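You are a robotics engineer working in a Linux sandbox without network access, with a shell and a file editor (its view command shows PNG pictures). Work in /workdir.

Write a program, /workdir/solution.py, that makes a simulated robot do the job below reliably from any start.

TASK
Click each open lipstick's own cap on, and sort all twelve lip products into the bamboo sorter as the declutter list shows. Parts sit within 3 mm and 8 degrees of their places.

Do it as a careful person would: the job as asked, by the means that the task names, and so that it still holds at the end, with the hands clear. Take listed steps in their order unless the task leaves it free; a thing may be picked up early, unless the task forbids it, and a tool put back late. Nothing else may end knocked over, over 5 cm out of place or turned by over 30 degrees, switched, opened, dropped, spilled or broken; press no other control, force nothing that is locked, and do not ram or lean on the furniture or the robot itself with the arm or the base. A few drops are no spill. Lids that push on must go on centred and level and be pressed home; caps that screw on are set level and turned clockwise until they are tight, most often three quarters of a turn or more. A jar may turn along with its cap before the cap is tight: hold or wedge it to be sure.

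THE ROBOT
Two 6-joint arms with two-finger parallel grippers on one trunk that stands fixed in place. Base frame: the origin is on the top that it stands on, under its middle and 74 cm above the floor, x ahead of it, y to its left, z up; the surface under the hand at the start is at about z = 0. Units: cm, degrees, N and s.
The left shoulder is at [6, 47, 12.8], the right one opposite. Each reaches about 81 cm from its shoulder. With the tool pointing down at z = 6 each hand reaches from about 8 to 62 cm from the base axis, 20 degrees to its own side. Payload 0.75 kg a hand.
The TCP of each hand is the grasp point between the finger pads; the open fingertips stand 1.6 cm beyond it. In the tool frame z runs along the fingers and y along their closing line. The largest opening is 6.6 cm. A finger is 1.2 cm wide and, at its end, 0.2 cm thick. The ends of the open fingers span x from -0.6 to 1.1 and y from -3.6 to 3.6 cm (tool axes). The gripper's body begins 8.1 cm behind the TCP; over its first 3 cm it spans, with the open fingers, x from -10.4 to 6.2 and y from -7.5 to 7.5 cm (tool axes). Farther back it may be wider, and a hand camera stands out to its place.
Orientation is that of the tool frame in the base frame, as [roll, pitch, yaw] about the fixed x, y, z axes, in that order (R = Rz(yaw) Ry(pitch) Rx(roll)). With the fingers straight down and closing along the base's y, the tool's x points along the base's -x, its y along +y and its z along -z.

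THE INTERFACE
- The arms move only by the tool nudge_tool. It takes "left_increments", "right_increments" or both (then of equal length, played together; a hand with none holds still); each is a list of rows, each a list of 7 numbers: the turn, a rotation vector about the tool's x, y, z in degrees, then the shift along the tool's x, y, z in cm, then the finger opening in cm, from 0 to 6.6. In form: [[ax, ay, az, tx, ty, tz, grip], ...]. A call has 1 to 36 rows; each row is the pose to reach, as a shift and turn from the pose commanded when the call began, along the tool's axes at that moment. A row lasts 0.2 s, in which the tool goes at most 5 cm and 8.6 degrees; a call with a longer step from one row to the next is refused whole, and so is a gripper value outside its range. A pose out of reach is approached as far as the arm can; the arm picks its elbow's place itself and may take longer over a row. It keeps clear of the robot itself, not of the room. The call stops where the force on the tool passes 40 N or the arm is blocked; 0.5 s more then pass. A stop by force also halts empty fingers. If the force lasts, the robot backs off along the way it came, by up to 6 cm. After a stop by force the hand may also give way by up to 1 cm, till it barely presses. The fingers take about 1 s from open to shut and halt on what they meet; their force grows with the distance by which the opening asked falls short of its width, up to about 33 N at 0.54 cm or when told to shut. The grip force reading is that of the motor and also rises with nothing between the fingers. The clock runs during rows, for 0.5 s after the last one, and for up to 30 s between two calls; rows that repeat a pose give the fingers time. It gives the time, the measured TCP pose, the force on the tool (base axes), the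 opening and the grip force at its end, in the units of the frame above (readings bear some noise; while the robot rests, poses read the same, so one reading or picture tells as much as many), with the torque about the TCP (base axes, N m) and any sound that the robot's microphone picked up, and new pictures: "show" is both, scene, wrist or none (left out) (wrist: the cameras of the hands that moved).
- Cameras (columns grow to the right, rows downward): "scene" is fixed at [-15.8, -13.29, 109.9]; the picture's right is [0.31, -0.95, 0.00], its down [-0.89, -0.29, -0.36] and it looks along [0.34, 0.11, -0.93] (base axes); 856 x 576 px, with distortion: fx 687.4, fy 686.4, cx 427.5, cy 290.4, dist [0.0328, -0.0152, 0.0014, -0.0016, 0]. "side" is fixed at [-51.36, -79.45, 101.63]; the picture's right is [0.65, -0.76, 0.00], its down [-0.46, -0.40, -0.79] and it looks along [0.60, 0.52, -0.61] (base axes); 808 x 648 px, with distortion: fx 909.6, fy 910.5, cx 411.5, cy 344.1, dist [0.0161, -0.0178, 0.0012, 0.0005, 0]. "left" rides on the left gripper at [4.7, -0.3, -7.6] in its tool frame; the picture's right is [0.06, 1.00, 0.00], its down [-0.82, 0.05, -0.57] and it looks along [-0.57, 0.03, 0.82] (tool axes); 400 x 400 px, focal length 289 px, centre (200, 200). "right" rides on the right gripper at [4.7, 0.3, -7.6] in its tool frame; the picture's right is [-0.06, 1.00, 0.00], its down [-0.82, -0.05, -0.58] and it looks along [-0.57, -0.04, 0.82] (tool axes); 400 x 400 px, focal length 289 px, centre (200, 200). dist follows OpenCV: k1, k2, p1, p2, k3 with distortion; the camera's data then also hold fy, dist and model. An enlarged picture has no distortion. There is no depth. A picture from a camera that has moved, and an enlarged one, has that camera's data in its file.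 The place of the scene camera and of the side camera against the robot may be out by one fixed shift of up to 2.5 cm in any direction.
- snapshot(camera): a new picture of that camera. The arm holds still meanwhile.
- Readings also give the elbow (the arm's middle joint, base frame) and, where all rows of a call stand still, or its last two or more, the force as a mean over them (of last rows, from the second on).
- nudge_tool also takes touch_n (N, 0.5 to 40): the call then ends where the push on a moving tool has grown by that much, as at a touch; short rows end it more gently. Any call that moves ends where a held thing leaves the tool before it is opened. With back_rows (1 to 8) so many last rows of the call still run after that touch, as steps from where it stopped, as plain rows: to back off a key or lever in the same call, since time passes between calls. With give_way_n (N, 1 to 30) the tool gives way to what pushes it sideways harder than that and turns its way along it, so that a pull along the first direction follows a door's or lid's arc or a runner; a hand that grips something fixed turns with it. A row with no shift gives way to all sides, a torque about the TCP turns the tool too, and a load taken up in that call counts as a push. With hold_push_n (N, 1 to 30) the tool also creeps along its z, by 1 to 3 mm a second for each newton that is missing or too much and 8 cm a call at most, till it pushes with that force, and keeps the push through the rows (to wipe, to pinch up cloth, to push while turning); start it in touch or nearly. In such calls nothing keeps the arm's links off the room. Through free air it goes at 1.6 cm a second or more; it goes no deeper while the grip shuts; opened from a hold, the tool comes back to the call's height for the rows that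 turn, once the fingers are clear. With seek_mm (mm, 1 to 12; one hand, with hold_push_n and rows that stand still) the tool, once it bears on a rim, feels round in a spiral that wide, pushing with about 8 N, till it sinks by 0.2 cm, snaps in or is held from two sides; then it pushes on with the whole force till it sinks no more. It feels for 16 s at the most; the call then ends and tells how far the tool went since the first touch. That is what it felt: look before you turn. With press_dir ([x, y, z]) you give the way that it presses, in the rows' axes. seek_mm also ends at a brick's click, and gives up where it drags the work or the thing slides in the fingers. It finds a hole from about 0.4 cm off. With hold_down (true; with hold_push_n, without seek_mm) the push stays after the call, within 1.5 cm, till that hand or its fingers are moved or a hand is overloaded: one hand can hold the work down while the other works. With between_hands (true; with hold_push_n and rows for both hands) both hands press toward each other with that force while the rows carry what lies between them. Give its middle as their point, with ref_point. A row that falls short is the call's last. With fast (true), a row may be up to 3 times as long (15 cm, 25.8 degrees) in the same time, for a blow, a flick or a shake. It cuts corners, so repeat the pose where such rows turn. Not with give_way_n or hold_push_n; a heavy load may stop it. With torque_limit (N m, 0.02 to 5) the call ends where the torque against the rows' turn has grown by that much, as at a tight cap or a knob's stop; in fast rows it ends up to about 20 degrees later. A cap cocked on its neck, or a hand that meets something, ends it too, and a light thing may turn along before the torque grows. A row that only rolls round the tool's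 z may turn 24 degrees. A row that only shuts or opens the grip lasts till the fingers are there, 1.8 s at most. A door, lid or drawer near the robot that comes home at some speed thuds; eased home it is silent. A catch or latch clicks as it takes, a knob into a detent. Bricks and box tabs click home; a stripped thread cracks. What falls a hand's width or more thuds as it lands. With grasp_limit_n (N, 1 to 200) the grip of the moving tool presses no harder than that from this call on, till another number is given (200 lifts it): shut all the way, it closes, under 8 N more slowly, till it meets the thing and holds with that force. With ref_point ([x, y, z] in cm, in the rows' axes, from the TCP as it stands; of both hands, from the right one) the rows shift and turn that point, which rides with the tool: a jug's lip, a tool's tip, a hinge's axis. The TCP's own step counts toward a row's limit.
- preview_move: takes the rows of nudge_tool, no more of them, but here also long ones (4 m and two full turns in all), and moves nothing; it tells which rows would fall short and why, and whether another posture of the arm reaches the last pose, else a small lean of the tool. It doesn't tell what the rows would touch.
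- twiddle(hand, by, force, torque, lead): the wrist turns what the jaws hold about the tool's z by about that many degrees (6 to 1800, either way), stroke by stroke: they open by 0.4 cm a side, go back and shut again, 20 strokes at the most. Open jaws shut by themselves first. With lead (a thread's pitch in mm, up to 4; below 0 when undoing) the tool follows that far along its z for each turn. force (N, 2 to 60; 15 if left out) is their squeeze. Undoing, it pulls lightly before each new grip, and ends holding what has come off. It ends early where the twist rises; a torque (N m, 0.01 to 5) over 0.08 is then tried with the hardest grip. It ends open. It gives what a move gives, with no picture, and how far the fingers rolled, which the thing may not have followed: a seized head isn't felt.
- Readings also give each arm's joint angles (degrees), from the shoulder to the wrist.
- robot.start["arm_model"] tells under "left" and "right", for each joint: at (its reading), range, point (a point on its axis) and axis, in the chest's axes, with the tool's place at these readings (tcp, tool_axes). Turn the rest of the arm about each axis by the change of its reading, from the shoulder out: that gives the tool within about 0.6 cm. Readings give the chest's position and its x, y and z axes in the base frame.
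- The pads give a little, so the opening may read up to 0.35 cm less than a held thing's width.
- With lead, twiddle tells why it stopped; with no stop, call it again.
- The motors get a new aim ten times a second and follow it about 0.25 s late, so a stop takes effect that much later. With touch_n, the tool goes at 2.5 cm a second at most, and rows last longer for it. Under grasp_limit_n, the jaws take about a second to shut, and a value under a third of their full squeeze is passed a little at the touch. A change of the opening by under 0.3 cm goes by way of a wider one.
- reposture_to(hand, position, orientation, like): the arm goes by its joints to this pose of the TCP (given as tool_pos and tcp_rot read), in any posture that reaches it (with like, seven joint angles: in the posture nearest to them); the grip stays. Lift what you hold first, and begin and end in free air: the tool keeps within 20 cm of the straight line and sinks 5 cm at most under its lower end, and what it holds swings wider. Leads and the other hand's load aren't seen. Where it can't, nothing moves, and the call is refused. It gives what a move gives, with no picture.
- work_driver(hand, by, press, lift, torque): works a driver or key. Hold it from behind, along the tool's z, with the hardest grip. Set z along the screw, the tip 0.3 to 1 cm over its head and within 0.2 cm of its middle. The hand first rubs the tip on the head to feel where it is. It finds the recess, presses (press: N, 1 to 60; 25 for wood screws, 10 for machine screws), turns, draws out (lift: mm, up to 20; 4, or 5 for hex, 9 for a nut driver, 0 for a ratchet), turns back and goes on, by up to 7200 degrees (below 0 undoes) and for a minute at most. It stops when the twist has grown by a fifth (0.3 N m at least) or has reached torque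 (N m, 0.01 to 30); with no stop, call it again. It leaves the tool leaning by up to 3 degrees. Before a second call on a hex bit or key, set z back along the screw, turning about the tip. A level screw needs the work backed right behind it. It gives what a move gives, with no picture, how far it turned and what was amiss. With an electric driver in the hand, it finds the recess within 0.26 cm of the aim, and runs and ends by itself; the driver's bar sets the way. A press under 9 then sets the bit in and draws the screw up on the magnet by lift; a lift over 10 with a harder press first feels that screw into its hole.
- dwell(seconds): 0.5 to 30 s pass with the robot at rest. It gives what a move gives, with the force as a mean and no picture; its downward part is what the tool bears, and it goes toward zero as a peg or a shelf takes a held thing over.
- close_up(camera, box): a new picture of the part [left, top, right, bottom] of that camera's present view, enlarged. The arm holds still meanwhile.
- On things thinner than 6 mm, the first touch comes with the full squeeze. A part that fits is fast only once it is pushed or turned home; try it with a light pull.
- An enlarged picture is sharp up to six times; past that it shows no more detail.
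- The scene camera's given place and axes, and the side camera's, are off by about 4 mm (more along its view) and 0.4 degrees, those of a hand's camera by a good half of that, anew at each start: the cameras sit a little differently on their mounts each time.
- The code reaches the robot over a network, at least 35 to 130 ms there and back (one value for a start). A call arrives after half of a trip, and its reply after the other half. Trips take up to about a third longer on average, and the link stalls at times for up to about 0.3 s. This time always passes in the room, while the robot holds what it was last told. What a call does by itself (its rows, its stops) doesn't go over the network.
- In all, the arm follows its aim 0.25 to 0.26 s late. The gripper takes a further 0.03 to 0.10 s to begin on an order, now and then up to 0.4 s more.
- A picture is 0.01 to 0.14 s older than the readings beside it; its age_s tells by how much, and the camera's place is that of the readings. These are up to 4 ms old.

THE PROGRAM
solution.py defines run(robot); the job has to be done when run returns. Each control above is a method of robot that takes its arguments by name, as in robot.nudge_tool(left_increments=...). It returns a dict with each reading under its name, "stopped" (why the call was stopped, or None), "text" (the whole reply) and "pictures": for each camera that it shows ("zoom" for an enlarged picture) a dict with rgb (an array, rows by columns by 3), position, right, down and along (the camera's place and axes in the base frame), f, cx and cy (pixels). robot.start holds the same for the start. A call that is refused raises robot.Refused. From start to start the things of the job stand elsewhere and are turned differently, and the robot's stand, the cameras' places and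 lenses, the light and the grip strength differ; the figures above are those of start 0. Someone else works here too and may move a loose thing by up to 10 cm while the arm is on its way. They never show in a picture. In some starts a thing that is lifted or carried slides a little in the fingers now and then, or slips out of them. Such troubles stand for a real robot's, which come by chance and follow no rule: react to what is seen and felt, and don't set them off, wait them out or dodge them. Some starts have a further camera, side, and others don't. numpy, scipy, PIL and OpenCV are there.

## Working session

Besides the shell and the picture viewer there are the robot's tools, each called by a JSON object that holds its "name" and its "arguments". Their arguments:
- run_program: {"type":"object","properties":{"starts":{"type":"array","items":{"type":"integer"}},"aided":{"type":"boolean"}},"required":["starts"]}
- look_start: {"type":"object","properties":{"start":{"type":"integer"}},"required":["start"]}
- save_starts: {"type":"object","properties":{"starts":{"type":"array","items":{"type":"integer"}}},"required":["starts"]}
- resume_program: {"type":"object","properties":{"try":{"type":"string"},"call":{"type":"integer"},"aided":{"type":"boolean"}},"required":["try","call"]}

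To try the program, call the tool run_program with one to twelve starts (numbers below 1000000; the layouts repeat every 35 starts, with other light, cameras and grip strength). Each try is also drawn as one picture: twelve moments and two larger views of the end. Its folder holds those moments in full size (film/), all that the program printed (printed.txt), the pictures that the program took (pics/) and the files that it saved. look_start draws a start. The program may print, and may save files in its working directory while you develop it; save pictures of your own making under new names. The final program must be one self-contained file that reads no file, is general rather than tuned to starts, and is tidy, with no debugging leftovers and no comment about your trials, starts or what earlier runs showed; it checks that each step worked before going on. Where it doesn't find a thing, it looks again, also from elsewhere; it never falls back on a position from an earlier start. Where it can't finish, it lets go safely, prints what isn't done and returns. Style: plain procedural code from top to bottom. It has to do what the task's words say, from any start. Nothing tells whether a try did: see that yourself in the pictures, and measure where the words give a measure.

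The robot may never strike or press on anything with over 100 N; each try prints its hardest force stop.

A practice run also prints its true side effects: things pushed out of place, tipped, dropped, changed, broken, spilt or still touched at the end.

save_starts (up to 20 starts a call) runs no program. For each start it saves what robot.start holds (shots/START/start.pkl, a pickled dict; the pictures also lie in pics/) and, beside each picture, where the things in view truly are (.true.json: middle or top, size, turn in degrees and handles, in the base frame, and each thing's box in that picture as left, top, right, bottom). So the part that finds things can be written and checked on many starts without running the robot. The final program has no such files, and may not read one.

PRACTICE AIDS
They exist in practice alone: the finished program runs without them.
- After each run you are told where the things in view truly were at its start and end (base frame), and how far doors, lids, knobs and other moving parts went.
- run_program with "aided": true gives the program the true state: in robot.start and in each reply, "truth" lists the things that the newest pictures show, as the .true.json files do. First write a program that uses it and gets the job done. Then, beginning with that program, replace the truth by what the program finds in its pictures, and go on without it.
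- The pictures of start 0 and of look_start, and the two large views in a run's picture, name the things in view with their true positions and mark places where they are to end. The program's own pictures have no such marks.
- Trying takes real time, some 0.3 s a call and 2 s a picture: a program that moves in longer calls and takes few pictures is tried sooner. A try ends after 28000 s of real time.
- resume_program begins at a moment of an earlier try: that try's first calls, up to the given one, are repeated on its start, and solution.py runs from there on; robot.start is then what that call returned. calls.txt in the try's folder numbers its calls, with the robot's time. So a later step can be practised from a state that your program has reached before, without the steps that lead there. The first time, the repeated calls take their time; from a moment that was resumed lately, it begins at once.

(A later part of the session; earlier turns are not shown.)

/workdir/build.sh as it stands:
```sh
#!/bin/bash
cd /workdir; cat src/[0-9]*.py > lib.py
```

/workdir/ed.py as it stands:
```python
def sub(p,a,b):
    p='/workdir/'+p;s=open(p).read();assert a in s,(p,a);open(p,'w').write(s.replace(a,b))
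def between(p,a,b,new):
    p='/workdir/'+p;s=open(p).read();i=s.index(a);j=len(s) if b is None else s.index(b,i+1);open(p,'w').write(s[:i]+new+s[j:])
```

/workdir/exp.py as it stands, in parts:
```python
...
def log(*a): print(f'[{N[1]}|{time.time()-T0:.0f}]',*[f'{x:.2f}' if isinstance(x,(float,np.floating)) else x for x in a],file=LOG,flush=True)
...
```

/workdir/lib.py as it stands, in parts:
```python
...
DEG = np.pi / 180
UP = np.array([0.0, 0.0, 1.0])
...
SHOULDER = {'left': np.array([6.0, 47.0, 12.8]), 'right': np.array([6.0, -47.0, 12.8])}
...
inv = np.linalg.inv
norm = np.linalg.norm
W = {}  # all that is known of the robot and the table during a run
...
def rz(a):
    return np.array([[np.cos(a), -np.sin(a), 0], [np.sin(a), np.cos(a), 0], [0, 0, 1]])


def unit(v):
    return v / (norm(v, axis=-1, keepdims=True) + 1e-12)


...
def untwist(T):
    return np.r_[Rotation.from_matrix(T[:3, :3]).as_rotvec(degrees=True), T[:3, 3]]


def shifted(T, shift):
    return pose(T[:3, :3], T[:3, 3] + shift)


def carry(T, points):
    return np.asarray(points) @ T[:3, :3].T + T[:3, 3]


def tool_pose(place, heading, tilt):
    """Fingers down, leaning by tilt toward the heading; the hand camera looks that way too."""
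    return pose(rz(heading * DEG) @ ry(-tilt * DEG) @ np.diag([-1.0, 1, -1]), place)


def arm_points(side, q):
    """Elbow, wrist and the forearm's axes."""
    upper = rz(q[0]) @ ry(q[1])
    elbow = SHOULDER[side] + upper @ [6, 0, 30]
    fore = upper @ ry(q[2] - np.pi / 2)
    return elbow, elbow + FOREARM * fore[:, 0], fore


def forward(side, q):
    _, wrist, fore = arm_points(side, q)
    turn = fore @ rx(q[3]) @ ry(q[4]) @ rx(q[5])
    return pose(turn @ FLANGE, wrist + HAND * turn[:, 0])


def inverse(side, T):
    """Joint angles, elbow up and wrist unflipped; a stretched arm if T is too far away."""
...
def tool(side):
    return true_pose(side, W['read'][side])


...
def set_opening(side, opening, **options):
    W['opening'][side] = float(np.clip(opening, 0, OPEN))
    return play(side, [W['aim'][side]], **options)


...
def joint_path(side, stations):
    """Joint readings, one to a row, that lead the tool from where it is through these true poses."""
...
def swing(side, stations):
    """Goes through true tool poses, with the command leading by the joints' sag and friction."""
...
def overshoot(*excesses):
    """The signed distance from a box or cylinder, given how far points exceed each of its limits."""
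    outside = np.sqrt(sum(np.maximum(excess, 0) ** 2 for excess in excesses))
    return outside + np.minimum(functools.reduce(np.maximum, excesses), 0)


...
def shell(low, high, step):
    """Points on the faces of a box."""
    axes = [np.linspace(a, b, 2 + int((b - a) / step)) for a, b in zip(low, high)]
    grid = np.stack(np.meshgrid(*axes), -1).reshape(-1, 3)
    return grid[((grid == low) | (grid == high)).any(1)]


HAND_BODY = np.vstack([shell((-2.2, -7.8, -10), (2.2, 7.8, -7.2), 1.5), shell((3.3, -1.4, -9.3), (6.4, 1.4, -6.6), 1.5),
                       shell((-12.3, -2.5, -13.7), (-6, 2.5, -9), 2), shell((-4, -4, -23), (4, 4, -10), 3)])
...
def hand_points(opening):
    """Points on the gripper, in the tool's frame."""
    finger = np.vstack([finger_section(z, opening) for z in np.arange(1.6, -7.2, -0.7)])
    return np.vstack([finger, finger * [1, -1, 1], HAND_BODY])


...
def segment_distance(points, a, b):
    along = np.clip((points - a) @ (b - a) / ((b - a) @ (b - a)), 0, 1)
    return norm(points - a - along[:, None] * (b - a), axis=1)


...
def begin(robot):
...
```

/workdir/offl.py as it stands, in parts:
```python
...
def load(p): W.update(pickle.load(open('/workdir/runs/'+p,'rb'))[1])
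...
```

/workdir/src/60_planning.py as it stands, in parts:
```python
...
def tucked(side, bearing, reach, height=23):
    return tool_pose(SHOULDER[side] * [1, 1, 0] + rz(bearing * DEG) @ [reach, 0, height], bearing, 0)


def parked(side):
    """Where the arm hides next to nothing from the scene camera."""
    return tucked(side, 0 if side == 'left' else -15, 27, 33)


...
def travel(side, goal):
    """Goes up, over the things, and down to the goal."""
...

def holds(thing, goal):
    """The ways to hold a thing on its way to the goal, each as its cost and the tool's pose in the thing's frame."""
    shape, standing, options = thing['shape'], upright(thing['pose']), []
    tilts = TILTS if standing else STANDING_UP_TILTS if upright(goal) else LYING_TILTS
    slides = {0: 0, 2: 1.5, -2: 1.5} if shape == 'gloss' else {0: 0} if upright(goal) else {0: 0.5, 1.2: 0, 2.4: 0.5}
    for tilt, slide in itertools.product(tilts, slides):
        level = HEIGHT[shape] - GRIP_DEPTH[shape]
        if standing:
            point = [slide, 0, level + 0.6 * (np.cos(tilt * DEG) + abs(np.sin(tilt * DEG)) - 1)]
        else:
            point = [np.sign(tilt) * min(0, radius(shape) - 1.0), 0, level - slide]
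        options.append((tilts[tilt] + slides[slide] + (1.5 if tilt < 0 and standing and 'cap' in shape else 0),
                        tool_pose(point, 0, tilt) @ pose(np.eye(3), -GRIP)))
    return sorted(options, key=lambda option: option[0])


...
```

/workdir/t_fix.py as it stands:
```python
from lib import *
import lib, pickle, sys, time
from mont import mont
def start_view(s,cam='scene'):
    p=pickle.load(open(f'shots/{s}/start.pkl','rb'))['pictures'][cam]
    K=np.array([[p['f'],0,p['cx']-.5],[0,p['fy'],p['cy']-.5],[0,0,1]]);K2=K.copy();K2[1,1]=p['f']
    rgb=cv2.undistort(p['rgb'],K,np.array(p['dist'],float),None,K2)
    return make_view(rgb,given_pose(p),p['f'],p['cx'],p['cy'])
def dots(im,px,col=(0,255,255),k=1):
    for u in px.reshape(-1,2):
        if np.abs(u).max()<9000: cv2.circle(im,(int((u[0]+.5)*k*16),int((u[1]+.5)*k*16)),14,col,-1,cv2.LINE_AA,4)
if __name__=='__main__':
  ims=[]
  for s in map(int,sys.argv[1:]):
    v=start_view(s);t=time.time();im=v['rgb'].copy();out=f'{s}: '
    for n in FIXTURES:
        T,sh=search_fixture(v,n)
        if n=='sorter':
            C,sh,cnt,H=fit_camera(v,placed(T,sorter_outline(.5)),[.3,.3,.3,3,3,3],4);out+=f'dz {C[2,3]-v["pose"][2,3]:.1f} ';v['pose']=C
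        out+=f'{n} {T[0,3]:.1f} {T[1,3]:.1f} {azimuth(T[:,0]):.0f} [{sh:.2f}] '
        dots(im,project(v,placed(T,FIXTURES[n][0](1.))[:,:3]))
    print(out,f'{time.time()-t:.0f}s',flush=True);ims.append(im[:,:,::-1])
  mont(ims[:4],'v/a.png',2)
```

{"name": "run_program", "arguments": {"starts": [0]}}

```text
start 0: the program crashed; ended at 1 s after 1 calls; force stops 0; side effects: none; picture: runs/019_start0/film.png
truly, at the start (base frame, cm): slim wine lipstick middle [35.6, 28.4, 4.8], turned -90.0 degrees; slim sand lipstick middle [35.6, 37.6, 4.8], turned -90.0 degrees; slim tangerine lipstick middle [30.4, 33.0, 4.8], turned -90.0 degrees; toffee lipstick middle [17.7, 10.8, 3.4], turned 48.0 degrees; magenta lipstick middle [13.7, 2.3, 3.4], turned -98.0 degrees; grape lipstick middle [52.8, 23.8, 3.4], turned -66.0 degrees; lemon balm pot middle [47.5, -47.5, 1.2], turned -102.0 degrees; blueberry balm pot middle [36.7, -41.9, 1.6], turned -96.0 degrees; lime balm pot middle [18.4, -27.7, 1.2], turned 84.0 degrees; square aqua gloss middle [32.2, -28.2, 1.3], turned 148.0 degrees; square ruby gloss middle [43.3, -34.8, 0.9], turned -92.0 degrees; square amber gloss middle [16.5, -18.1, 0.9], turned -110.0 degrees; slim wine lipstick cap middle [31.2, 41.8, 2.1], turned -115.0 degrees; slim sand lipstick cap middle [20.9, 25.2, 2.1], turned -24.0 degrees; slim tangerine lipstick cap middle [41.6, 9.5, 2.1], turned -146.0 degrees; toffee lipstick cap middle [14.8, 19.7, 1.9], turned -140.0 degrees
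truly, at the end (base frame, cm): slim wine lipstick middle [35.6, 28.4, 4.8], turned -90.0 degrees; slim sand lipstick middle [35.6, 37.6, 4.8], turned -90.0 degrees; slim tangerine lipstick middle [30.4, 33.0, 4.8], turned -90.0 degrees; toffee lipstick middle [17.7, 10.8, 3.4], turned 48.0 degrees; magenta lipstick middle [13.7, 2.3, 3.4], turned -98.0 degrees; grape lipstick middle [52.8, 23.8, 3.4], turned -66.0 degrees; lemon balm pot middle [47.5, -47.5, 1.2], turned -102.0 degrees; blueberry balm pot middle [36.7, -41.9, 1.6], turned -96.0 degrees; lime balm pot middle [18.4, -27.7, 1.2], turned 84.0 degrees; square aqua gloss middle [32.2, -28.2, 1.3], turned 148.0 degrees; square ruby gloss middle [43.3, -34.8, 0.9], turned -92.0 degrees; square amber gloss middle [16.5, -18.1, 0.9], turned -110.0 degrees; slim wine lipstick cap middle [31.2, 41.8, 2.1], turned -115.0 degrees; slim sand lipstick cap middle [20.9, 25.2, 2.1], turned -24.0 degrees; slim tangerine lipstick cap middle [41.6, 9.5, 2.1], turned -146.0 degrees; toffee lipstick cap middle [14.8, 19.7, 1.9], turned -140.0 degrees
Traceback (most recent call last):
  File "solution.py", line 4, in run
    begin(robot);side='right';rng=np.random.default_rng(1);res=[]
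    ~~~~~^^^^^^^
  File "/workdir/lib.py", line 1712, in begin
    swing(side, [tucked(side, 0 if side == 'left' else -15)])
                 ~~~~~~^^^^^^^^^^^^^^^^^^^^^^^^^^^^^^^^^^^^
TypeError: tucked() missing 1 required positional argument: 'reach'
```

```bash
cd /workdir; python3 - <<'E'
from ed import *
sub('src/80_job.py',"swing(side, [tucked(side, 0 if side == 'left' else -15)])","swing(side, [parked(side)])")
sub('src/60_planning.py',"def holds(",'''def park(side):
    if norm(tool(side)[:3, 3] - parked(side)[:3, 3]) > 3:
        travel(side, parked(side))


def holds(''')
E
./build.sh
```

```text
(no output)
```

{"name": "run_program", "arguments": {"starts": [0]}}

```text
start 0: the program ran to its end; ended at 14 s after 164 calls; force stops 0; side effects: none; picture: runs/020_start0/film.png
truly, at the start (base frame, cm): slim wine lipstick middle [35.6, 28.4, 4.8], turned -90.0 degrees; slim sand lipstick middle [35.6, 37.6, 4.8], turned -90.0 degrees; slim tangerine lipstick middle [30.4, 33.0, 4.8], turned -90.0 degrees; toffee lipstick middle [17.7, 10.8, 3.4], turned 48.0 degrees; magenta lipstick middle [13.7, 2.3, 3.4], turned -98.0 degrees; grape lipstick middle [52.8, 23.8, 3.4], turned -66.0 degrees; lemon balm pot middle [47.5, -47.5, 1.2], turned -102.0 degrees; blueberry balm pot middle [36.7, -41.9, 1.6], turned -96.0 degrees; lime balm pot middle [18.4, -27.7, 1.2], turned 84.0 degrees; square aqua gloss middle [32.2, -28.2, 1.3], turned 148.0 degrees; square ruby gloss middle [43.3, -34.8, 0.9], turned -92.0 degrees; square amber gloss middle [16.5, -18.1, 0.9], turned -110.0 degrees; slim wine lipstick cap middle [31.2, 41.8, 2.1], turned -115.0 degrees; slim sand lipstick cap middle [20.9, 25.2, 2.1], turned -24.0 degrees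; slim tangerine lipstick cap middle [41.6, 9.5, 2.1], turned -146.0 degrees; toffee lipstick cap middle [14.8, 19.7, 1.9], turned -140.0 degrees
truly, at the end (base frame, cm): slim wine lipstick middle [35.6, 28.4, 4.8], turned -90.0 degrees; slim sand lipstick middle [35.6, 37.6, 4.8], turned -90.0 degrees; slim tangerine lipstick middle [30.4, 33.0, 4.8], turned -90.0 degrees; toffee lipstick middle [17.7, 10.8, 3.4], turned 48.0 degrees; magenta lipstick middle [13.7, 2.3, 3.4], turned -98.0 degrees; grape lipstick middle [52.8, 23.8, 3.4], turned -66.0 degrees; lemon balm pot middle [47.5, -47.5, 1.2], turned -102.0 degrees; blueberry balm pot middle [36.7, -41.9, 1.6], turned -96.0 degrees; lime balm pot middle [18.4, -27.7, 1.2], turned 84.0 degrees; square aqua gloss middle [32.2, -28.2, 1.3], turned 148.0 degrees; square ruby gloss middle [43.3, -34.8, 0.9], turned -92.0 degrees; square amber gloss middle [16.5, -18.1, 0.9], turned -110.0 degrees; slim wine lipstick cap middle [31.2, 41.8, 2.1], turned -115.0 degrees; slim sand lipstick cap middle [20.9, 25.2, 2.1], turned -24.0 degrees; slim tangerine lipstick cap middle [41.6, 9.5, 2.1], turned -146.0 degrees; toffee lipstick cap middle [14.8, 19.7, 1.9], turned -140.0 degrees
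```

```bash
cd /workdir; python3 - <<'E'
import pickle,collections,re
r=pickle.load(open('runs/020_start0/res.pkl','rb'))
c=collections.defaultdict(list)
for x in r: c[re.sub(r'[-\d.]+','#',x[4])[:170]].append(x)
for k,v in c.items(): print(len(v),k,'\n   rooms',sorted(float(x[0]) for x in v)[::max(1,len(v)//25)],'\n   e.g.',v[0][1:4],v[0][4][:300])
E
```

```text
2 right hand would fall short: row #, # (row #: joint # at its end (# is at the shoulder); short by # cm and # degrees; another posture of the arm reaches the last pose) 
   rooms [1.6, 3.0] 
   e.g. (16.7, np.float64(2.9), [30.0, -13.0, 148.0, 6.0, 57.0, -158.0]) right hand would fall short: row 1, 2 (row 1: joint 6 at its end (1 is at the shoulder); short by 5.6 cm and 26.0 degrees; another posture of the arm reaches the last pose)
40 right hand would fall short: row # (row #: the arm would meet the robot's body; short by # cm and # degrees; no clear posture reaches the last pose from here; it does wit 
   rooms [-0.6, -0.6, -0.1, -0.0, 0.2, 0.6, 0.8, 0.9, 0.9, 1.1, 1.1, 1.2, 1.3, 1.3, 1.5, 1.6, 1.6, 1.7, 1.7, 1.9, 1.9, 2.0, 2.2, 2.2, 2.2, 2.2, 2.2, 2.3, 2.5, 2.5, 2.5, 2.6, 2.6, 2.7, 2.8, 3.0, 3.0, 3.0, 3.1, 3.1] 
   e.g. (15.5, np.float64(5.2), [42.0, -31.0, 160.0, -35.0, 59.0, 117.0]) right hand would fall short: row 2 (row 2: the arm would meet the robot's body; short by 2.3 cm and 0.0 degrees; no clear posture reaches the last pose from here; it does with the tool turned by [6.0, 27.0, -11.0] degrees about the base axes)
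5 right hand would fall short: row #, # (row #: joint # at its end (# is at the shoulder); short by # cm and # degrees; no clear posture reaches the last pose from here; it 
   rooms [1.1, 1.7, 1.9, 2.3, 2.9] 
   e.g. (15.7, np.float64(5.7), [44.0, -30.0, 152.0, 0.0, 57.0, -138.0]) right hand would fall short: row 1, 2 (row 1: joint 6 at its end (1 is at the shoulder); short by 7.1 cm and 35.0 degrees; no clear posture reaches the last pose from here; it does with the tool turned by [-15.0, 0.0, 0.0] degrees about the base axes)
22 every row is in reach 
   rooms [-1.4, -0.4, -0.3, -0.1, 0.6, 0.8, 1.1, 1.6, 1.7, 1.8, 2.1, 2.7, 2.7, 2.8, 2.8, 2.9, 3.0, 3.1, 3.2, 3.4, 3.5, 3.5] 
   e.g. (14.2, np.float64(4.8), [17.0, -8.0, 143.0, -11.0, 73.0, 165.0]) every row is in reach
5 right hand would fall short: row #, # (row #: joint # at its end (# is at the shoulder); short by # cm and # degrees; no clear posture reaches the last pose from here) 
   rooms [1.2, 1.4, 1.7, 2.2, 3.2] 
   e.g. (14.6, np.float64(3.6), [29.0, -4.0, 146.0, 23.0, 70.0, -157.0]) right hand would fall short: row 1, 2 (row 1: joint 6 at its end (1 is at the shoulder); short by 9.5 cm and 42.0 degrees; no clear posture reaches the last pose from here)
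86 right hand would fall short: row # (row #: the arm would meet the robot's body; short by # cm and # degrees; no clear posture reaches the last pose from here) 
   rooms [-1.5, -1.4, -1.2, -1.1, -1.0, -0.8, -0.8, -0.7, -0.6, -0.5, -0.4, -0.3, -0.2, -0.1, -0.1, 0.1, 0.3, 0.5, 0.5, 0.8, 0.9, 0.9, 1.0, 1.1, 1.2, 1.4, 1.9, 2.0, 3.1] 
   e.g. (14.1, np.float64(6.5), [62.0, -16.0, 146.0, -19.0, 75.0, 151.0]) right hand would fall short: row 2 (row 2: the arm would meet the robot's body; short by 2.1 cm and 0.0 degrees; no clear posture reaches the last pose from here)
```

```bash
cd /workdir; python3 - <<'E'
from lib import *
import pickle,re
np.set_printoptions(linewidth=200,suppress=True,precision=1)
r=pickle.load(open('runs/020_start0/res.pkl','rb'));rows=[]
S=SHOULDER['right']
for room,rad,z,q,t in r:
    if 'joint' in t: continue
    T=forward('right',np.array(q)*DEG);m=re.search(r'short by ([\d.]+)',t);s=float(m[1]) if m else 0
    b=rz(np.arctan2(*(T[1::-1,3]-S[1::-1])))
    w=T[:3,3]-20*T[:3,2]
    rows.append([s,rad,z,norm((w-S)[:2]),w[2],q[2],q[4],*(b.T@T[:3,0]),room])
rows=np.array(rows);rows=rows[np.argsort(rows[:,0])]
print('short r z wr wz elbow pitch xtool(radial,tang,z) room');print(rows[:22:2]);print(rows[22::4])
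E
```

```text
short r z wr wz elbow pitch xtool(radial,tang,z) room
[[  0.   14.2   4.8  23.   22.1 143.   73.    0.7   0.5  -0.5   2.9]
 [  0.   13.7   7.   22.9  24.5 141.   79.    0.7   0.5  -0.5   3.5]
 [  0.   14.2   4.7  18.   24.4 150.   63.    0.9  -0.5  -0.2  -0.1]
 [  0.   13.7   4.2  17.8  23.7 151.   62.   -1.    0.1   0.2   2.7]
 [  0.   14.1   2.8  14.2  22.8 158.   50.   -1.   -0.1  -0.    1.6]
 [  0.   16.8   7.   16.7  26.9 149.   60.    1.    0.3   0.   -0.4]
 [  0.   15.3   2.2  18.9  21.8 151.   55.    0.9   0.4  -0.2  -0.3]
 [  0.   16.3   7.9  13.7  27.2 153.   58.   -0.7   0.7  -0.2   3. ]
 [  0.   16.5   7.8  16.6  23.8 153.   71.   -0.3  -0.8  -0.6   1.7]
 [  0.   14.7   4.7  18.2  24.1 150.   62.    0.8   0.6  -0.2   1.1]
 [  0.   16.6   6.3  16.7  26.2 150.   58.    0.    1.    0.    2.8]]
[[  0.3  13.7   5.6  21.6  22.9 145.   75.    0.6   0.6  -0.5   2.6]
 [  0.6  15.9   4.6  18.2  23.  151.   62.   -0.   -0.9   0.4   2.2]
 [  0.7  12.2   3.8  16.3  23.4 154.   62.   -1.    0.2   0.2   0.9]
 [  0.9  16.2   2.8  17.4  21.3 154.   55.    0.1  -0.9   0.4   2.3]
 [  1.   14.3   7.8  13.9  24.9 156.   71.   -0.4  -0.8  -0.5  -0.6]
 [  1.2  13.7   4.6  21.6  20.3 147.   73.    0.3   0.7  -0.6   1.9]
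 [  1.4  14.5   8.   19.2  26.1 146.   75.   -0.4   0.8   0.4   3.1]
 [  1.6  16.6   3.2  16.4  23.1 154.   49.    0.5   0.9  -0.    3. ]
 [  1.8  15.2   5.2  13.1  24.9 157.   54.    0.6  -0.8   0.2   0.8]
 [  1.8  16.1   4.1  18.   21.4 153.   62.   -0.1   0.9  -0.5   2.2]
 [  2.   15.6   2.1  20.8  17.9 150.   64.    0.1   0.8  -0.6   2.5]
 [  2.1  13.8   8.   14.2  23.7 157.   75.   -0.3  -0.7  -0.6  -1.1]
 [  2.2  15.7   3.1  15.6  22.6 156.   51.    0.2  -1.    0.2   1.7]
 [  2.3  12.    7.2  15.9  27.1 150.   72.   -0.9   0.4   0.2   1.3]
 [  2.3  15.5   5.2  13.   22.7 160.   59.   -0.5   0.7  -0.5  -0.6]
 [  2.4  15.    5.1  14.1  24.6 156.   56.    0.3   0.9   0.2   0.3]
 [  2.6  15.2   5.1  13.9  24.9 156.   55.   -0.4   0.9  -0.2   0.4]
 [  2.7  13.1   6.9  15.7  26.6 151.   68.    0.5   0.8  -0.2   1. ]
 [  2.8  14.6   3.3  14.5  23.2 157.   51.    0.1  -1.    0.    0.8]
 [  3.   13.2   4.7  16.4  24.1 153.   63.   -0.7   0.7   0.2   1.4]
 [  3.1  11.4   6.1  20.1  23.6 147.   77.    0.7  -0.6  -0.5   0.7]
 [  3.2  13.8   6.1  16.8  23.5 153.   70.   -0.    0.9  -0.5   0.1]
 [  3.3  13.3   6.1  14.4  25.8 154.   64.    0.1   1.   -0.2  -0.5]
 [  3.4  13.    6.1  13.2  26.3 155.   62.    0.1   1.    0.   -0.8]
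 [  3.6  12.6   5.5  12.7  25.4 157.   60.    0.2  -1.    0.   -1.4]
 [  3.8  13.8   3.6  13.7  23.6 158.   53.   -0.3   0.9  -0.   -0.3]
 [  4.   13.    3.9  12.8  23.8 159.   55.    0.1  -1.    0.   -0.8]
 [  4.1  12.8   5.1  14.1  24.6 156.   62.   -0.2   1.    0.2  -0.9]
 [  4.4  11.6   5.1  18.5  22.4 151.   73.    0.4  -0.8  -0.5   0.1]
 [  4.7  11.7   4.7  17.5  23.3 152.   68.    0.6   0.7  -0.4   0.1]
 [  4.9  12.3   4.   12.4  24.3 159.   56.    0.6   0.8   0.   -0.8]
 [  5.7  12.4   2.2  14.4  20.6 160.   56.   -0.   -0.9  -0.4  -1.4]]
```

```bash
cd /workdir; python3 - <<'E'
from lib import *
import pickle,re
np.set_printoptions(linewidth=200,suppress=True,precision=1)
r=pickle.load(open('runs/020_start0/res.pkl','rb'));D=[]
S=SHOULDER['right']
for room,rad,z,q,t in r:
    if 'joint' in t: continue
    q=np.array(q)*DEG;T=forward('right',q);m=re.search(r'short by ([\d.]+)',t);D.append((T,q,float(m[1]) if m else 0))
P=hand_points(4.0)
parts={'finger':P[:-len(HAND_BODY)],'rail':shell((-2.2,-7.8,-10),(2.2,7.8,-7.2),1.5),'cam':shell((3.3,-1.4,-9.3),(6.4,1.4,-6.6),1.5),'motor':shell((-12.3,-2.5,-13.7),(-6,2.5,-9),2),'wrist':shell((-4,-4,-23),(4,4,-10),3)}
s=np.array([d[2] for d in D])
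F={}
for n,p in parts.items():
    for top in (0,4,8,12.8,17):
        F[n,top]=np.array([segment_distance(carry(T,p),S*[1,1,0]-[0,0,1],S*[1,1,0]+[0,0,top]).min() for T,q,_ in D])
    F[n,'upper']=np.array([segment_distance(carry(T,p),S,arm_points('right',q)[0]).min() for T,q,_ in D])
# for each feature: largest radius consistent with the data, and how many failures it explains
for k,d in F.items():
    R=np.percentile(d+s,3);ex=(s>0)&(np.abs(R-d-s)<.5)
    print(k,round(R,1),ex.sum(),end=' | ')
print((s>0).sum())
E
```

```text
('finger', 0) 12.6 7 | ('finger', 4) 11.3 6 | ('finger', 8) 10.4 9 | ('finger', 12.8) 9.9 9 | ('finger', 17) 9.9 9 | ('finger', 'upper') 10.0 9 | ('rail', 0) 14.3 12 | ('rail', 4) 11.2 9 | ('rail', 8) 8.9 5 | ('rail', 12.8) 7.3 5 | ('rail', 17) 7.1 4 | ('rail', 'upper') 7.3 5 | ('cam', 0) 14.4 5 | ('cam', 4) 11.2 2 | ('cam', 8) 8.8 2 | ('cam', 12.8) 8.1 3 | ('cam', 17) 8.1 3 | ('cam', 'upper') 8.1 3 | ('motor', 0) 16.4 1 | ('motor', 4) 12.7 2 | ('motor', 8) 9.4 1 | ('motor', 12.8) 6.7 1 | ('motor', 17) 6.2 1 | ('motor', 'upper') 6.4 1 | ('wrist', 0) 17.3 4 | ('wrist', 4) 14.2 5 | ('wrist', 8) 11.8 6 | ('wrist', 12.8) 10.0 5 | ('wrist', 17) 9.6 7 | ('wrist', 'upper') 10.0 5 | 126
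```

```bash
cd /workdir; cat > /tmp/t2.py <<'E'
import sys; sys.path.insert(0,'/workdir')
from lib import *
import pickle,re
np.set_printoptions(linewidth=200,suppress=True,precision=1)
r=pickle.load(open('/workdir/runs/020_start0/res.pkl','rb'));D=[]
S=SHOULDER['right']
for room,rad,z,q,t in r:
    if 'joint' in t: continue
    q=np.array(q)*DEG;T=forward('right',q);m=re.search(r'short by ([\d.]+)',t);s=float(m[1]) if m else 0
    out=unit((T[:3,3]-S)*[1,1,0]);T=shifted(T,s*unit(9*out+6*UP));D.append((T,inverse('right',T),s))
s=np.array([d[2] for d in D])
# single points on the tool against vertical segments
best=[]
for x,y,z in itertools.product((-10,-6,-3,0,3,5),(0,2,4,6,8),(1.5,0,-2,-4,-6,-8,-10,-12)):
    p=np.array([[x,y,z],[x,-y,z]],float);w=np.array([carry(T,p) for T,_,_ in D])
    for top in (0,3,6,9,12.8,16):
        d=segment_distance(w.reshape(-1,3),S*[1,1,0]-[0,0,1],S*[1,1,0]+[0,0,top]).reshape(-1,2).min(1)
        R=np.percentile(d,2);best.append((int(((s>0)&(d<R+.6)).sum()),x,y,z,top,round(R,1)))
print(sorted(best)[::-1][:10])
E
python3 /tmp/t2.py
```

```text
[(25, 0, 6, -4, 6, np.float64(10.8)), (25, 0, 4, -4, 3, np.float64(13.7)), (23, 0, 8, -2, 3, np.float64(9.5)), (23, 0, 8, -4, 6, np.float64(9.2)), (23, 0, 6, -6, 3, np.float64(13.2)), (23, -3, 6, -4, 3, np.float64(11.8)), (22, 3, 8, -2, 0, np.float64(10.7)), (22, 0, 6, -2, 3, np.float64(11.1)), (22, -3, 8, -6, 6, np.float64(9.8)), (21, 0, 6, -4, 3, np.float64(12.1))]
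```

```bash
cd /workdir; cat > solution.py <<'E'
import sys; sys.path.insert(0,'/workdir')
from exp import *
def run(robot):
    begin(robot);side='right';res=[];b=30
    for w,z,tilt,h in itertools.product((2.8,4.8),(2.2,6.0),(0,12,24,37,-12,-24,-37),(0,30,60,90,120,150,-30,-90)):
        at=lambda r: tool_pose(SHOULDER[side]*[1,1,0]+rz(b*DEG)@[r,0,z],b+h,tilt)
        far=at(30 if tilt>0 else 24)
        path=joint_path(side,[far]);Ts=[forward(side,q) for q in path[np.linspace(0,len(path)-1,5).astype(int)[1:]]]+[at(9)]
        rows=[[*untwist(inv(W['aim'][side])@X).tolist(),w] for X in Ts]
        try: t=robot.preview_move(right_increments=rows)['text']
        except robot.Refused as e: t='REF '+str(e)
        res.append((w,z,tilt,h,t))
    pickle.dump(res,open('res.pkl','wb'));log('done')
E
```

```text
(no output)
```

{"name": "run_program", "arguments": {"starts": [0]}}

```text
start 0: the program ran to its end; ended at 18 s after 228 calls; force stops 0; side effects: none; picture: runs/021_start0/film.png
truly, at the start (base frame, cm): slim wine lipstick middle [35.6, 28.4, 4.8], turned -90.0 degrees; slim sand lipstick middle [35.6, 37.6, 4.8], turned -90.0 degrees; slim tangerine lipstick middle [30.4, 33.0, 4.8], turned -90.0 degrees; toffee lipstick middle [17.7, 10.8, 3.4], turned 48.0 degrees; magenta lipstick middle [13.7, 2.3, 3.4], turned -98.0 degrees; grape lipstick middle [52.8, 23.8, 3.4], turned -66.0 degrees; lemon balm pot middle [47.5, -47.5, 1.2], turned -102.0 degrees; blueberry balm pot middle [36.7, -41.9, 1.6], turned -96.0 degrees; lime balm pot middle [18.4, -27.7, 1.2], turned 84.0 degrees; square aqua gloss middle [32.2, -28.2, 1.3], turned 148.0 degrees; square ruby gloss middle [43.3, -34.8, 0.9], turned -92.0 degrees; square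 amber gloss middle [16.5, -18.1, 0.9], turned -110.0 degrees; slim wine lipstick cap middle [31.2, 41.8, 2.1], turned -115.0 degrees; slim sand lipstick cap middle [20.9, 25.2, 2.1], turned -24.0 degrees; slim tangerine lipstick cap middle [41.6, 9.5, 2.1], turned -146.0 degrees; toffee lipstick cap middle [14.8, 19.7, 1.9], turned -140.0 degrees
truly, at the end (base frame, cm): slim wine lipstick middle [35.6, 28.4, 4.8], turned -90.0 degrees; slim sand lipstick middle [35.6, 37.6, 4.8], turned -90.0 degrees; slim tangerine lipstick middle [30.4, 33.0, 4.8], turned -90.0 degrees; toffee lipstick middle [17.7, 10.8, 3.4], turned 48.0 degrees; magenta lipstick middle [13.7, 2.3, 3.4], turned -98.0 degrees; grape lipstick middle [52.8, 23.8, 3.4], turned -66.0 degrees; lemon balm pot middle [47.5, -47.5, 1.2], turned -102.0 degrees; blueberry balm pot middle [36.7, -41.9, 1.6], turned -96.0 degrees; lime balm pot middle [18.4, -27.7, 1.2], turned 84.0 degrees; square aqua gloss middle [32.2, -28.2, 1.3], turned 148.0 degrees; square ruby gloss middle [43.3, -34.8, 0.9], turned -92.0 degrees; square amber gloss middle [16.5, -18.1, 0.9], turned -110.0 degrees; slim wine lipstick cap middle [31.2, 41.8, 2.1], turned -115.0 degrees; slim sand lipstick cap middle [20.9, 25.2, 2.1], turned -24.0 degrees; slim tangerine lipstick cap middle [41.6, 9.5, 2.1], turned -146.0 degrees; toffee lipstick cap middle [14.8, 19.7, 1.9], turned -140.0 degrees
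```

```bash
cd /workdir; cat runs/021_start0/log.txt; python3 - <<'E'
import pickle,re,itertools
r=pickle.load(open('runs/021_start0/res.pkl','rb'))
print(r[0][4]);print(r[30][4])
for k,g in itertools.groupby(r,key=lambda x:x[:3]):
    o=''
    for x in g:
        t=x[4];m=re.search(r'short by ([\d.]+)',t);ok='row 5 (row 5' in t
        o+=f' {9+float(m[1]):5.1f}{"b" if "body" in t else "j" if "joint" in t else "?"}' if m and ok else '   --- ' if m else '   9.0 '
    print(k,o)
E
```

```text
[4|84] done
right hand would fall short: row 5 (row 5: the arm would meet the robot's body; short by 4.7 cm and 0.0 degrees; no clear posture reaches the last pose from here)
right hand would fall short: row 5 (row 5: the arm would meet the robot's body; short by 11.5 cm and 0.0 degrees; no clear posture reaches the last pose from here)
(2.8, 2.2, 0)   13.7b  16.3b  18.4b  17.9b  18.3b   ---   15.9b  17.9b
(2.8, 2.2, 12)   18.7b  17.5b  19.0b  17.7b  17.4b   ---   17.2b  17.8b
(2.8, 2.2, 24)   21.0b  18.9b  20.3b  17.7b  16.4b   ---   18.7b  18.1b
(2.8, 2.2, 37)   22.0b  20.6b  21.2b  17.6b  15.6b   ---   20.5b  17.6b
(2.8, 2.2, -12)   12.6b  14.9b  17.7b  17.7b  18.9b   ---   14.6b  17.9b
(2.8, 2.2, -24)   12.0b  14.3b  17.0b  18.1b  20.6b   ---   13.7b  17.7b
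(2.8, 2.2, -37)   11.8b  13.8b  16.0b  17.8b  21.5b   ---   13.4b  17.6b
(2.8, 6.0, 0)   12.6b  14.8b  17.2b  17.0b  16.7b   ---   14.6b  17.0b
(2.8, 6.0, 12)   13.1b  15.5b  17.6b  16.8b  16.4b   ---   15.3b  17.0b
(2.8, 6.0, 24)   15.0b  16.5b  18.2b  16.8b  16.0b   ---   16.2b  17.0b
(2.8, 6.0, 37)   17.0b  18.8b  19.2b  16.8b  15.6b   ---   18.6b  16.8b
(2.8, 6.0, -12)   12.5b  14.3b  16.7b  16.9b  17.6b   ---   14.0b  17.0b
(2.8, 6.0, -24)   12.8b  14.8b  16.3b  17.0b  18.4b   ---   14.3b  16.8b
(2.8, 6.0, -37)   12.9b  14.8b  15.9b  17.0b  19.1b   ---   14.6b  16.8b
(4.8, 2.2, 0)   13.7b  16.3b  18.4b  17.9b  18.3b   ---   15.9b  17.9b
(4.8, 2.2, 12)   18.7b  17.5b  19.0b  17.7b  17.4b   ---   17.2b  17.8b
(4.8, 2.2, 24)   21.0b  18.9b  20.3b  17.7b  16.4b   ---   18.7b  18.1b
(4.8, 2.2, 37)   22.0b  20.6b  21.2b  17.6b  15.6b   ---   20.5b  17.6b
(4.8, 2.2, -12)   12.6b  14.9b  17.7b  17.7b  18.9b   ---   14.6b  17.9b
(4.8, 2.2, -24)   12.0b  14.3b  17.0b  18.1b  20.6b   ---   13.7b  17.7b
(4.8, 2.2, -37)   11.8b  13.8b  16.0b  17.8b  21.5b   ---   13.4b  17.6b
(4.8, 6.0, 0)   12.6b  14.8b  17.2b  17.0b  16.7b   ---   14.6b  17.0b
(4.8, 6.0, 12)   13.1b  15.5b  17.6b  16.8b  16.4b   ---   15.3b  17.0b
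(4.8, 6.0, 24)   15.0b  16.5b  18.2b  16.8b  16.0b   ---   16.2b  17.0b
(4.8, 6.0, 37)   17.0b  18.8b  19.2b  16.8b  15.6b   ---   18.6b  16.8b
(4.8, 6.0, -12)   12.5b  14.3b  16.7b  16.9b  17.6b   ---   14.0b  17.0b
(4.8, 6.0, -24)   12.8b  14.8b  16.3b  17.0b  18.4b   ---   14.3b  16.8b
(4.8, 6.0, -37)   12.9b  14.8b  15.9b  17.0b  19.1b   ---   14.6b  16.8b
```

```bash
cd /workdir; python3 - <<'E'
s=open('solution.py').read()
s=s.replace("for w,z,tilt,h in itertools.product((2.8,4.8),(2.2,6.0),(0,12,24,37,-12,-24,-37),(0,30,60,90,120,150,-30,-90)):","set_opening(side,2.8,hold=6)\n    for w,z,tilt,h in itertools.product((2.8,),(2.2,6.0,12),(0,24,-12,-24),(0,30,60,90,120,140,-30,-90)):")
open('solution.py','w').write(s)
E
```

```text
(no output)
```

{"name": "run_program", "arguments": {"starts": [0]}}

```text
start 0: the program ran to its end; ended at 13 s after 101 calls; force stops 0; side effects: none; picture: runs/022_start0/film.png
truly, at the start (base frame, cm): slim wine lipstick middle [35.6, 28.4, 4.8], turned -90.0 degrees; slim sand lipstick middle [35.6, 37.6, 4.8], turned -90.0 degrees; slim tangerine lipstick middle [30.4, 33.0, 4.8], turned -90.0 degrees; toffee lipstick middle [17.7, 10.8, 3.4], turned 48.0 degrees; magenta lipstick middle [13.7, 2.3, 3.4], turned -98.0 degrees; grape lipstick middle [52.8, 23.8, 3.4], turned -66.0 degrees; lemon balm pot middle [47.5, -47.5, 1.2], turned -102.0 degrees; blueberry balm pot middle [36.7, -41.9, 1.6], turned -96.0 degrees; lime balm pot middle [18.4, -27.7, 1.2], turned 84.0 degrees; square aqua gloss middle [32.2, -28.2, 1.3], turned 148.0 degrees; square ruby gloss middle [43.3, -34.8, 0.9], turned -92.0 degrees; square amber gloss middle [16.5, -18.1, 0.9], turned -110.0 degrees; slim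 wine lipstick cap middle [31.2, 41.8, 2.1], turned -115.0 degrees; slim sand lipstick cap middle [20.9, 25.2, 2.1], turned -24.0 degrees; slim tangerine lipstick cap middle [41.6, 9.5, 2.1], turned -146.0 degrees; toffee lipstick cap middle [14.8, 19.7, 1.9], turned -140.0 degrees
truly, at the end (base frame, cm): slim wine lipstick middle [35.6, 28.4, 4.8], turned -90.0 degrees; slim sand lipstick middle [35.6, 37.6, 4.8], turned -90.0 degrees; slim tangerine lipstick middle [30.4, 33.0, 4.8], turned -90.0 degrees; toffee lipstick middle [17.7, 10.8, 3.4], turned 48.0 degrees; magenta lipstick middle [13.7, 2.3, 3.4], turned -98.0 degrees; grape lipstick middle [52.8, 23.8, 3.4], turned -66.0 degrees; lemon balm pot middle [47.5, -47.5, 1.2], turned -102.0 degrees; blueberry balm pot middle [36.7, -41.9, 1.6], turned -96.0 degrees; lime balm pot middle [18.4, -27.7, 1.2], turned 84.0 degrees; square aqua gloss middle [32.2, -28.2, 1.3], turned 148.0 degrees; square ruby gloss middle [43.3, -34.8, 0.9], turned -92.0 degrees; square amber gloss middle [16.5, -18.1, 0.9], turned -110.0 degrees; slim wine lipstick cap middle [31.2, 41.8, 2.1], turned -115.0 degrees; slim sand lipstick cap middle [20.9, 25.2, 2.1], turned -24.0 degrees; slim tangerine lipstick cap middle [41.6, 9.5, 2.1], turned -146.0 degrees; toffee lipstick cap middle [14.8, 19.7, 1.9], turned -140.0 degrees
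```

```bash
cd /workdir; cat runs/022_start0/log.txt; python3 - <<'E'
import pickle,re,itertools
r=pickle.load(open('runs/022_start0/res.pkl','rb'))
for k,g in itertools.groupby(r,key=lambda x:x[:3]):
    o=''
    for x in g:
        t=x[4];m=re.search(r'short by ([\d.]+)',t);ok='row 5 (row 5' in t
        o+=f' {9+float(m[1]):5.1f}{"b" if "body" in t else "j" if "joint" in t else "?"}' if m and ok else '   --- ' if m else '   9.0 '
    print(k,o)
E
```

```text
[5|42] done
(2.8, 2.2, 0)   14.5b  15.8b  16.8b  16.0b  16.6b   ---   15.7b  15.9b
(2.8, 2.2, 24)   21.0b  18.9b  20.3b  17.1b  15.1b   ---   18.7b  18.1b
(2.8, 2.2, -12)   13.2b  14.8b  16.3b  15.9b  17.1b   ---   14.6b  15.9b
(2.8, 2.2, -24)   12.6b  13.7b  15.6b  18.1b  20.6b   ---   13.5b  17.6b
(2.8, 6.0, 0)   13.3b  14.5b  15.6b  15.1b  15.4b   ---   14.5b  15.1b
(2.8, 6.0, 24)   15.0b  16.0b  16.5b  14.9b  14.6b   ---   16.0b  15.2b
(2.8, 6.0, -12)   13.1b  14.1b  15.1b  14.9b  16.0b   ---   13.8b  15.1b
(2.8, 6.0, -24)   13.3b  13.8b  14.8b  15.1b  16.7b   ---   13.8b  14.9b
(2.8, 12, 0)    9.0    9.0    9.0    9.0    9.0    ---    9.0    9.0 
(2.8, 12, 24)    9.0   10.3b   9.0    9.0    9.0    ---   10.6b   9.0 
(2.8, 12, -12)    9.0    9.0    9.0    9.0    9.0    ---    9.0    9.0 
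(2.8, 12, -24)    9.0    9.0    9.0    9.0    9.9b   ---    9.0    9.0 
```

```bash
cd /workdir; cat > solution.py <<'E'
import sys; sys.path.insert(0,'/workdir')
from exp import *
def run(robot):
    begin(robot);res=[];rng=np.random.default_rng(0)
    for side,w in (('right',2.6),('left',4.8)):
      set_opening(side,w,hold=6)
      for i in range(220):
        b=rng.uniform(-25,100)*(1 if side=='right' else -1);z=rng.choice([2,3,4.5,7,9]);tilt=rng.choice([0,0,12,24,37,-12,-24,-37]);h=rng.choice([0,rng.uniform(-110,110),rng.uniform(-110,110)])
        at=lambda r: tool_pose(SHOULDER[side]*[1,1,0]+rz(b*DEG)@[r,0,z],b+h,tilt)
        far=at(30 if tilt>0 else 25)
        path=joint_path(side,[far]);Ts=[forward(side,q) for q in path[np.linspace(0,len(path)-1,5).astype(int)[1:]]]+[at(9)]
        rows=[[*untwist(inv(W['aim'][side])@X).tolist(),w] for X in Ts]
        try: t=robot.preview_move(**{side+'_increments':rows})['text']
        except robot.Refused as e: t='REF '+str(e)
        res.append((side,W['width'][side],b,z,tilt,h,t))
    pickle.dump(res,open('res.pkl','wb'));log('done')
E
```

```text
(no output)
```

{"name": "run_program", "arguments": {"starts": [0]}}

```text
start 0: the program ran to its end; ended at 35 s after 446 calls; force stops 0; side effects: none; picture: runs/023_start0/film.png
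truly, at the start (base frame, cm): slim wine lipstick middle [35.6, 28.4, 4.8], turned -90.0 degrees; slim sand lipstick middle [35.6, 37.6, 4.8], turned -90.0 degrees; slim tangerine lipstick middle [30.4, 33.0, 4.8], turned -90.0 degrees; toffee lipstick middle [17.7, 10.8, 3.4], turned 48.0 degrees; magenta lipstick middle [13.7, 2.3, 3.4], turned -98.0 degrees; grape lipstick middle [52.8, 23.8, 3.4], turned -66.0 degrees; lemon balm pot middle [47.5, -47.5, 1.2], turned -102.0 degrees; blueberry balm pot middle [36.7, -41.9, 1.6], turned -96.0 degrees; lime balm pot middle [18.4, -27.7, 1.2], turned 84.0 degrees; square aqua gloss middle [32.2, -28.2, 1.3], turned 148.0 degrees; square ruby gloss middle [43.3, -34.8, 0.9], turned -92.0 degrees; square amber gloss middle [16.5, -18.1, 0.9], turned -110.0 degrees; slim wine lipstick cap middle [31.2, 41.8, 2.1], turned -115.0 degrees; slim sand lipstick cap middle [20.9, 25.2, 2.1], turned -24.0 degrees; slim tangerine lipstick cap middle [41.6, 9.5, 2.1], turned -146.0 degrees; toffee lipstick cap middle [14.8, 19.7, 1.9], turned -140.0 degrees
truly, at the end (base frame, cm): slim wine lipstick middle [35.6, 28.4, 4.8], turned -90.0 degrees; slim sand lipstick middle [35.6, 37.6, 4.8], turned -90.0 degrees; slim tangerine lipstick middle [30.4, 33.0, 4.8], turned -90.0 degrees; toffee lipstick middle [17.7, 10.8, 3.4], turned 48.0 degrees; magenta lipstick middle [13.7, 2.3, 3.4], turned -98.0 degrees; grape lipstick middle [52.8, 23.8, 3.4], turned -66.0 degrees; lemon balm pot middle [47.5, -47.5, 1.2], turned -102.0 degrees; blueberry balm pot middle [36.7, -41.9, 1.6], turned -96.0 degrees; lime balm pot middle [18.4, -27.7, 1.2], turned 84.0 degrees; square aqua gloss middle [32.2, -28.2, 1.3], turned 148.0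 degrees; square ruby gloss middle [43.3, -34.8, 0.9], turned -92.0 degrees; square amber gloss middle [16.5, -18.1, 0.9], turned -110.0 degrees; slim wine lipstick cap middle [31.2, 41.8, 2.1], turned -115.0 degrees; slim sand lipstick cap middle [20.9, 25.2, 2.1], turned -24.0 degrees; slim tangerine lipstick cap middle [41.6, 9.5, 2.1], turned -146.0 degrees; toffee lipstick cap middle [14.8, 19.7, 1.9], turned -140.0 degrees
```

```bash
cd /workdir; cat runs/023_start0/log.txt; cat > /tmp/t2.py <<'E'
import sys; sys.path.insert(0,'/workdir')
from lib import *
import pickle,re
np.set_printoptions(linewidth=200,suppress=True,precision=2)
D=[]
for side,w,b,z,tilt,h,t in pickle.load(open('/workdir/runs/023_start0/res.pkl','rb')):
    m=re.search(r'short by ([\d.]+)',t)
    if m and 'row 5 (row 5' in t and 'body' in t:
        r=9+float(m[1]);D.append((tool_pose(rz(b*DEG)@[r,0,z],b+h,tilt),w,b,z,tilt,h,r))
print(len(D))
for z in (2,3,4.5,7): print(z,[(round(d[2]),round(d[6],1)) for d in sorted(D,key=lambda d:abs(d[2])) if d[3]==z and d[4]==0 and d[5]==0])
E
python3 /tmp/t2.py
```

```text
[6|166] done
431
2 [(-19, 14.1), (22, 14.5), (46, 14.3), (46, 14.3), (49, 14.3), (57, 14.1), (-76, 13.6), (-93, 14.0)]
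3 [(-6, 13.9), (-16, 14.1), (-21, 14.4), (29, 14.4), (-42, 14.1), (53, 14.2)]
4.5 [(-7, 13.6), (20, 13.8), (79, 13.1)]
7 [(-7, 12.9), (-22, 13.2), (-23, 12.9), (23, 13.0), (-23, 12.9), (47, 13.0), (-64, 12.6)]
```

```bash
cd /workdir; cat >> /tmp/t2.py <<'E'
def pts(p,w):
    fx0,fx1,fy,fz,cx,cy,cz0,cz1,mx,my,mz0,ry_=p
    f=[(x,s*(w/2+y),z) for x in np.linspace(fx0,fx1,3) for y in (0,fy/2,fy) for s in(1,-1) for z in (fz,fz-2,fz-5)]
    c=[(cx,y,z) for y in(-cy,0,cy) for z in np.linspace(cz0,cz1,4)]
    m=[(x,y,z) for x in (mx,mx/2) for y in(-my,0,my) for z in (mz0,mz0-4)]
    r=[(x,y,z) for x in(-2.2,2.2) for y in (-ry_,ry_) for z in (-7.2,-10)]
    return np.array(f+c+m+r),[0]*len(f)+[1]*len(c)+[2]*len(m)+[3]*len(r)
def res(x,who=False):
    out=[]
    for T,w,*_ in D:
        P,l=pts(x[3:],w);P=carry(T,P);r=norm(P[:,:2],axis=1)
        d=overshoot(r-(x[0]+x[1]*np.maximum(P[:,2],0)),P[:,2]-x[2])-1.0
        out.append(l[d.argmin()] if who else d.min())
    return np.array(out)
x0=np.array([11,-.26,7.5,-2.8,2.8,2.8,1.6,6.4,2,-6.6,-9.5,-12,2.5,-9,7.8])
s=least_squares(lambda x:np.r_[res(x),(x-x0)*.05],x0,loss='soft_l1',f_scale=.3,max_nfev=25);print(s.x);r=res(s.x);w=res(s.x,1)
for k in range(4): print(k,(w==k).sum(),np.percentile(r[w==k],[2,10,50,90,98]) if (w==k).any() else '')
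E
python3 /tmp/t2.py | tail -5
```

```text
[ 11.06   0.16   8.15  -0.16   0.14   0.41  -0.17   3.98   0.16  -6.49  -8.53 -12.     2.5   -9.     5.43]
0 275 [-1.32 -0.63 -0.01  0.69  1.19]
1 92 [-0.66 -0.63  0.03  0.64  1.04]
2 0 
3 64 [-1.35 -0.56 -0.14  0.49  1.05]
```

```bash
cd /workdir; python3 - <<'E'
s=open('/tmp/t2.py').read();s=s[:s.index('for z in (2,3')]
s+='''
R=np.array([d[0][:3,:3] for d in D]);P0=np.array([d[0][:3,3] for d in D]);Wd=np.array([d[1] for d in D])
def dist(x,local):
    P=np.einsum('nij,nkj->nki',R,local)+P0[:,None];r=norm(P[...,:2],axis=2)
    return overshoot((r-(x[0]+x[1]*P[...,2]))/np.hypot(1,x[1]),P[...,2]-x[2]).min(1)
def box(lo,hi,n=4): return np.stack(np.meshgrid(*[np.linspace(a,b,n) for a,b in zip(lo,hi)]),-1).reshape(-1,3)
def res(x,who=False):
    f=box([x[3],x[4],x[5]],[x[6],x[7],x[8]])[None]+np.outer(Wd/2,[0,1,0])[:,None];f=np.concatenate([f,f*[1,-1,1]],1)
    c=box([3,-x[9],x[10]],[x[11],x[9],x[12]])[None]+0*Wd[:,None,None]
    g=box([x[13],-x[14],-13],[x[15],x[14],x[16]])[None]+0*Wd[:,None,None]
    d=np.array([dist(x,f),dist(x,c),dist(x,g)])-x[17]
    return d.argmin(0) if who else d.min(0)
rng=np.random.default_rng(0);best=None
for i in range(25):
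    x0=np.array([11,-.2,7.5,-2.8,0,-7,2.8,2.8,1.6,2,-10,6.4,-6.6,-2.5,7.5,2.5,-7.5,.7])+rng.normal(size=18)*(i>0)*np.r_[.7,.15,1,np.ones(14)*.9,.4]
    s=least_squares(lambda x:np.r_[res(x),(x-x0)*.03],x0,loss='soft_l1',f_scale=.3,max_nfev=30)
    if best is None or s.cost<best.cost: best=s;print(i,round(s.cost,1),s.x)
r=res(best.x);w=res(best.x,1)
for k in range(3): print(k,(w==k).sum(),np.percentile(r[w==k],[2,10,50,90,98]) if (w==k).any() else '')
'''
open('/tmp/t3.py','w').write(s)
E
OMP_NUM_THREADS=1 timeout 500 python3 /tmp/t3.py
```

```text
431
0 25.1 [12.8   0.21 10.33 -0.23 -3.3  -4.68  0.49  0.61  0.14  0.73 -8.75  4.43 -6.62 -0.21  4.82  0.96 -6.08 -1.57]
1 1.2 [10.69 22.43 17.75 -1.05  0.04 -6.1   2.    4.39  0.    0.71 -9.64  4.5  -7.03 -1.04  4.17  1.07 -7.09 -8.74]
14 0.8 [11.29 25.88 15.43 -1.81 -0.85 -5.23  1.21  1.37  1.19  0.44 -9.    3.92 -4.83 -0.87  3.99  2.22 -5.82 -7.59]
0 290 [-0.08 -0.06 -0.01  0.11  0.13]
1 54 [-0.1  -0.08 -0.01 -0.    0.02]
2 87 [-0.05 -0.04 -0.02  0.04  0.05]
```

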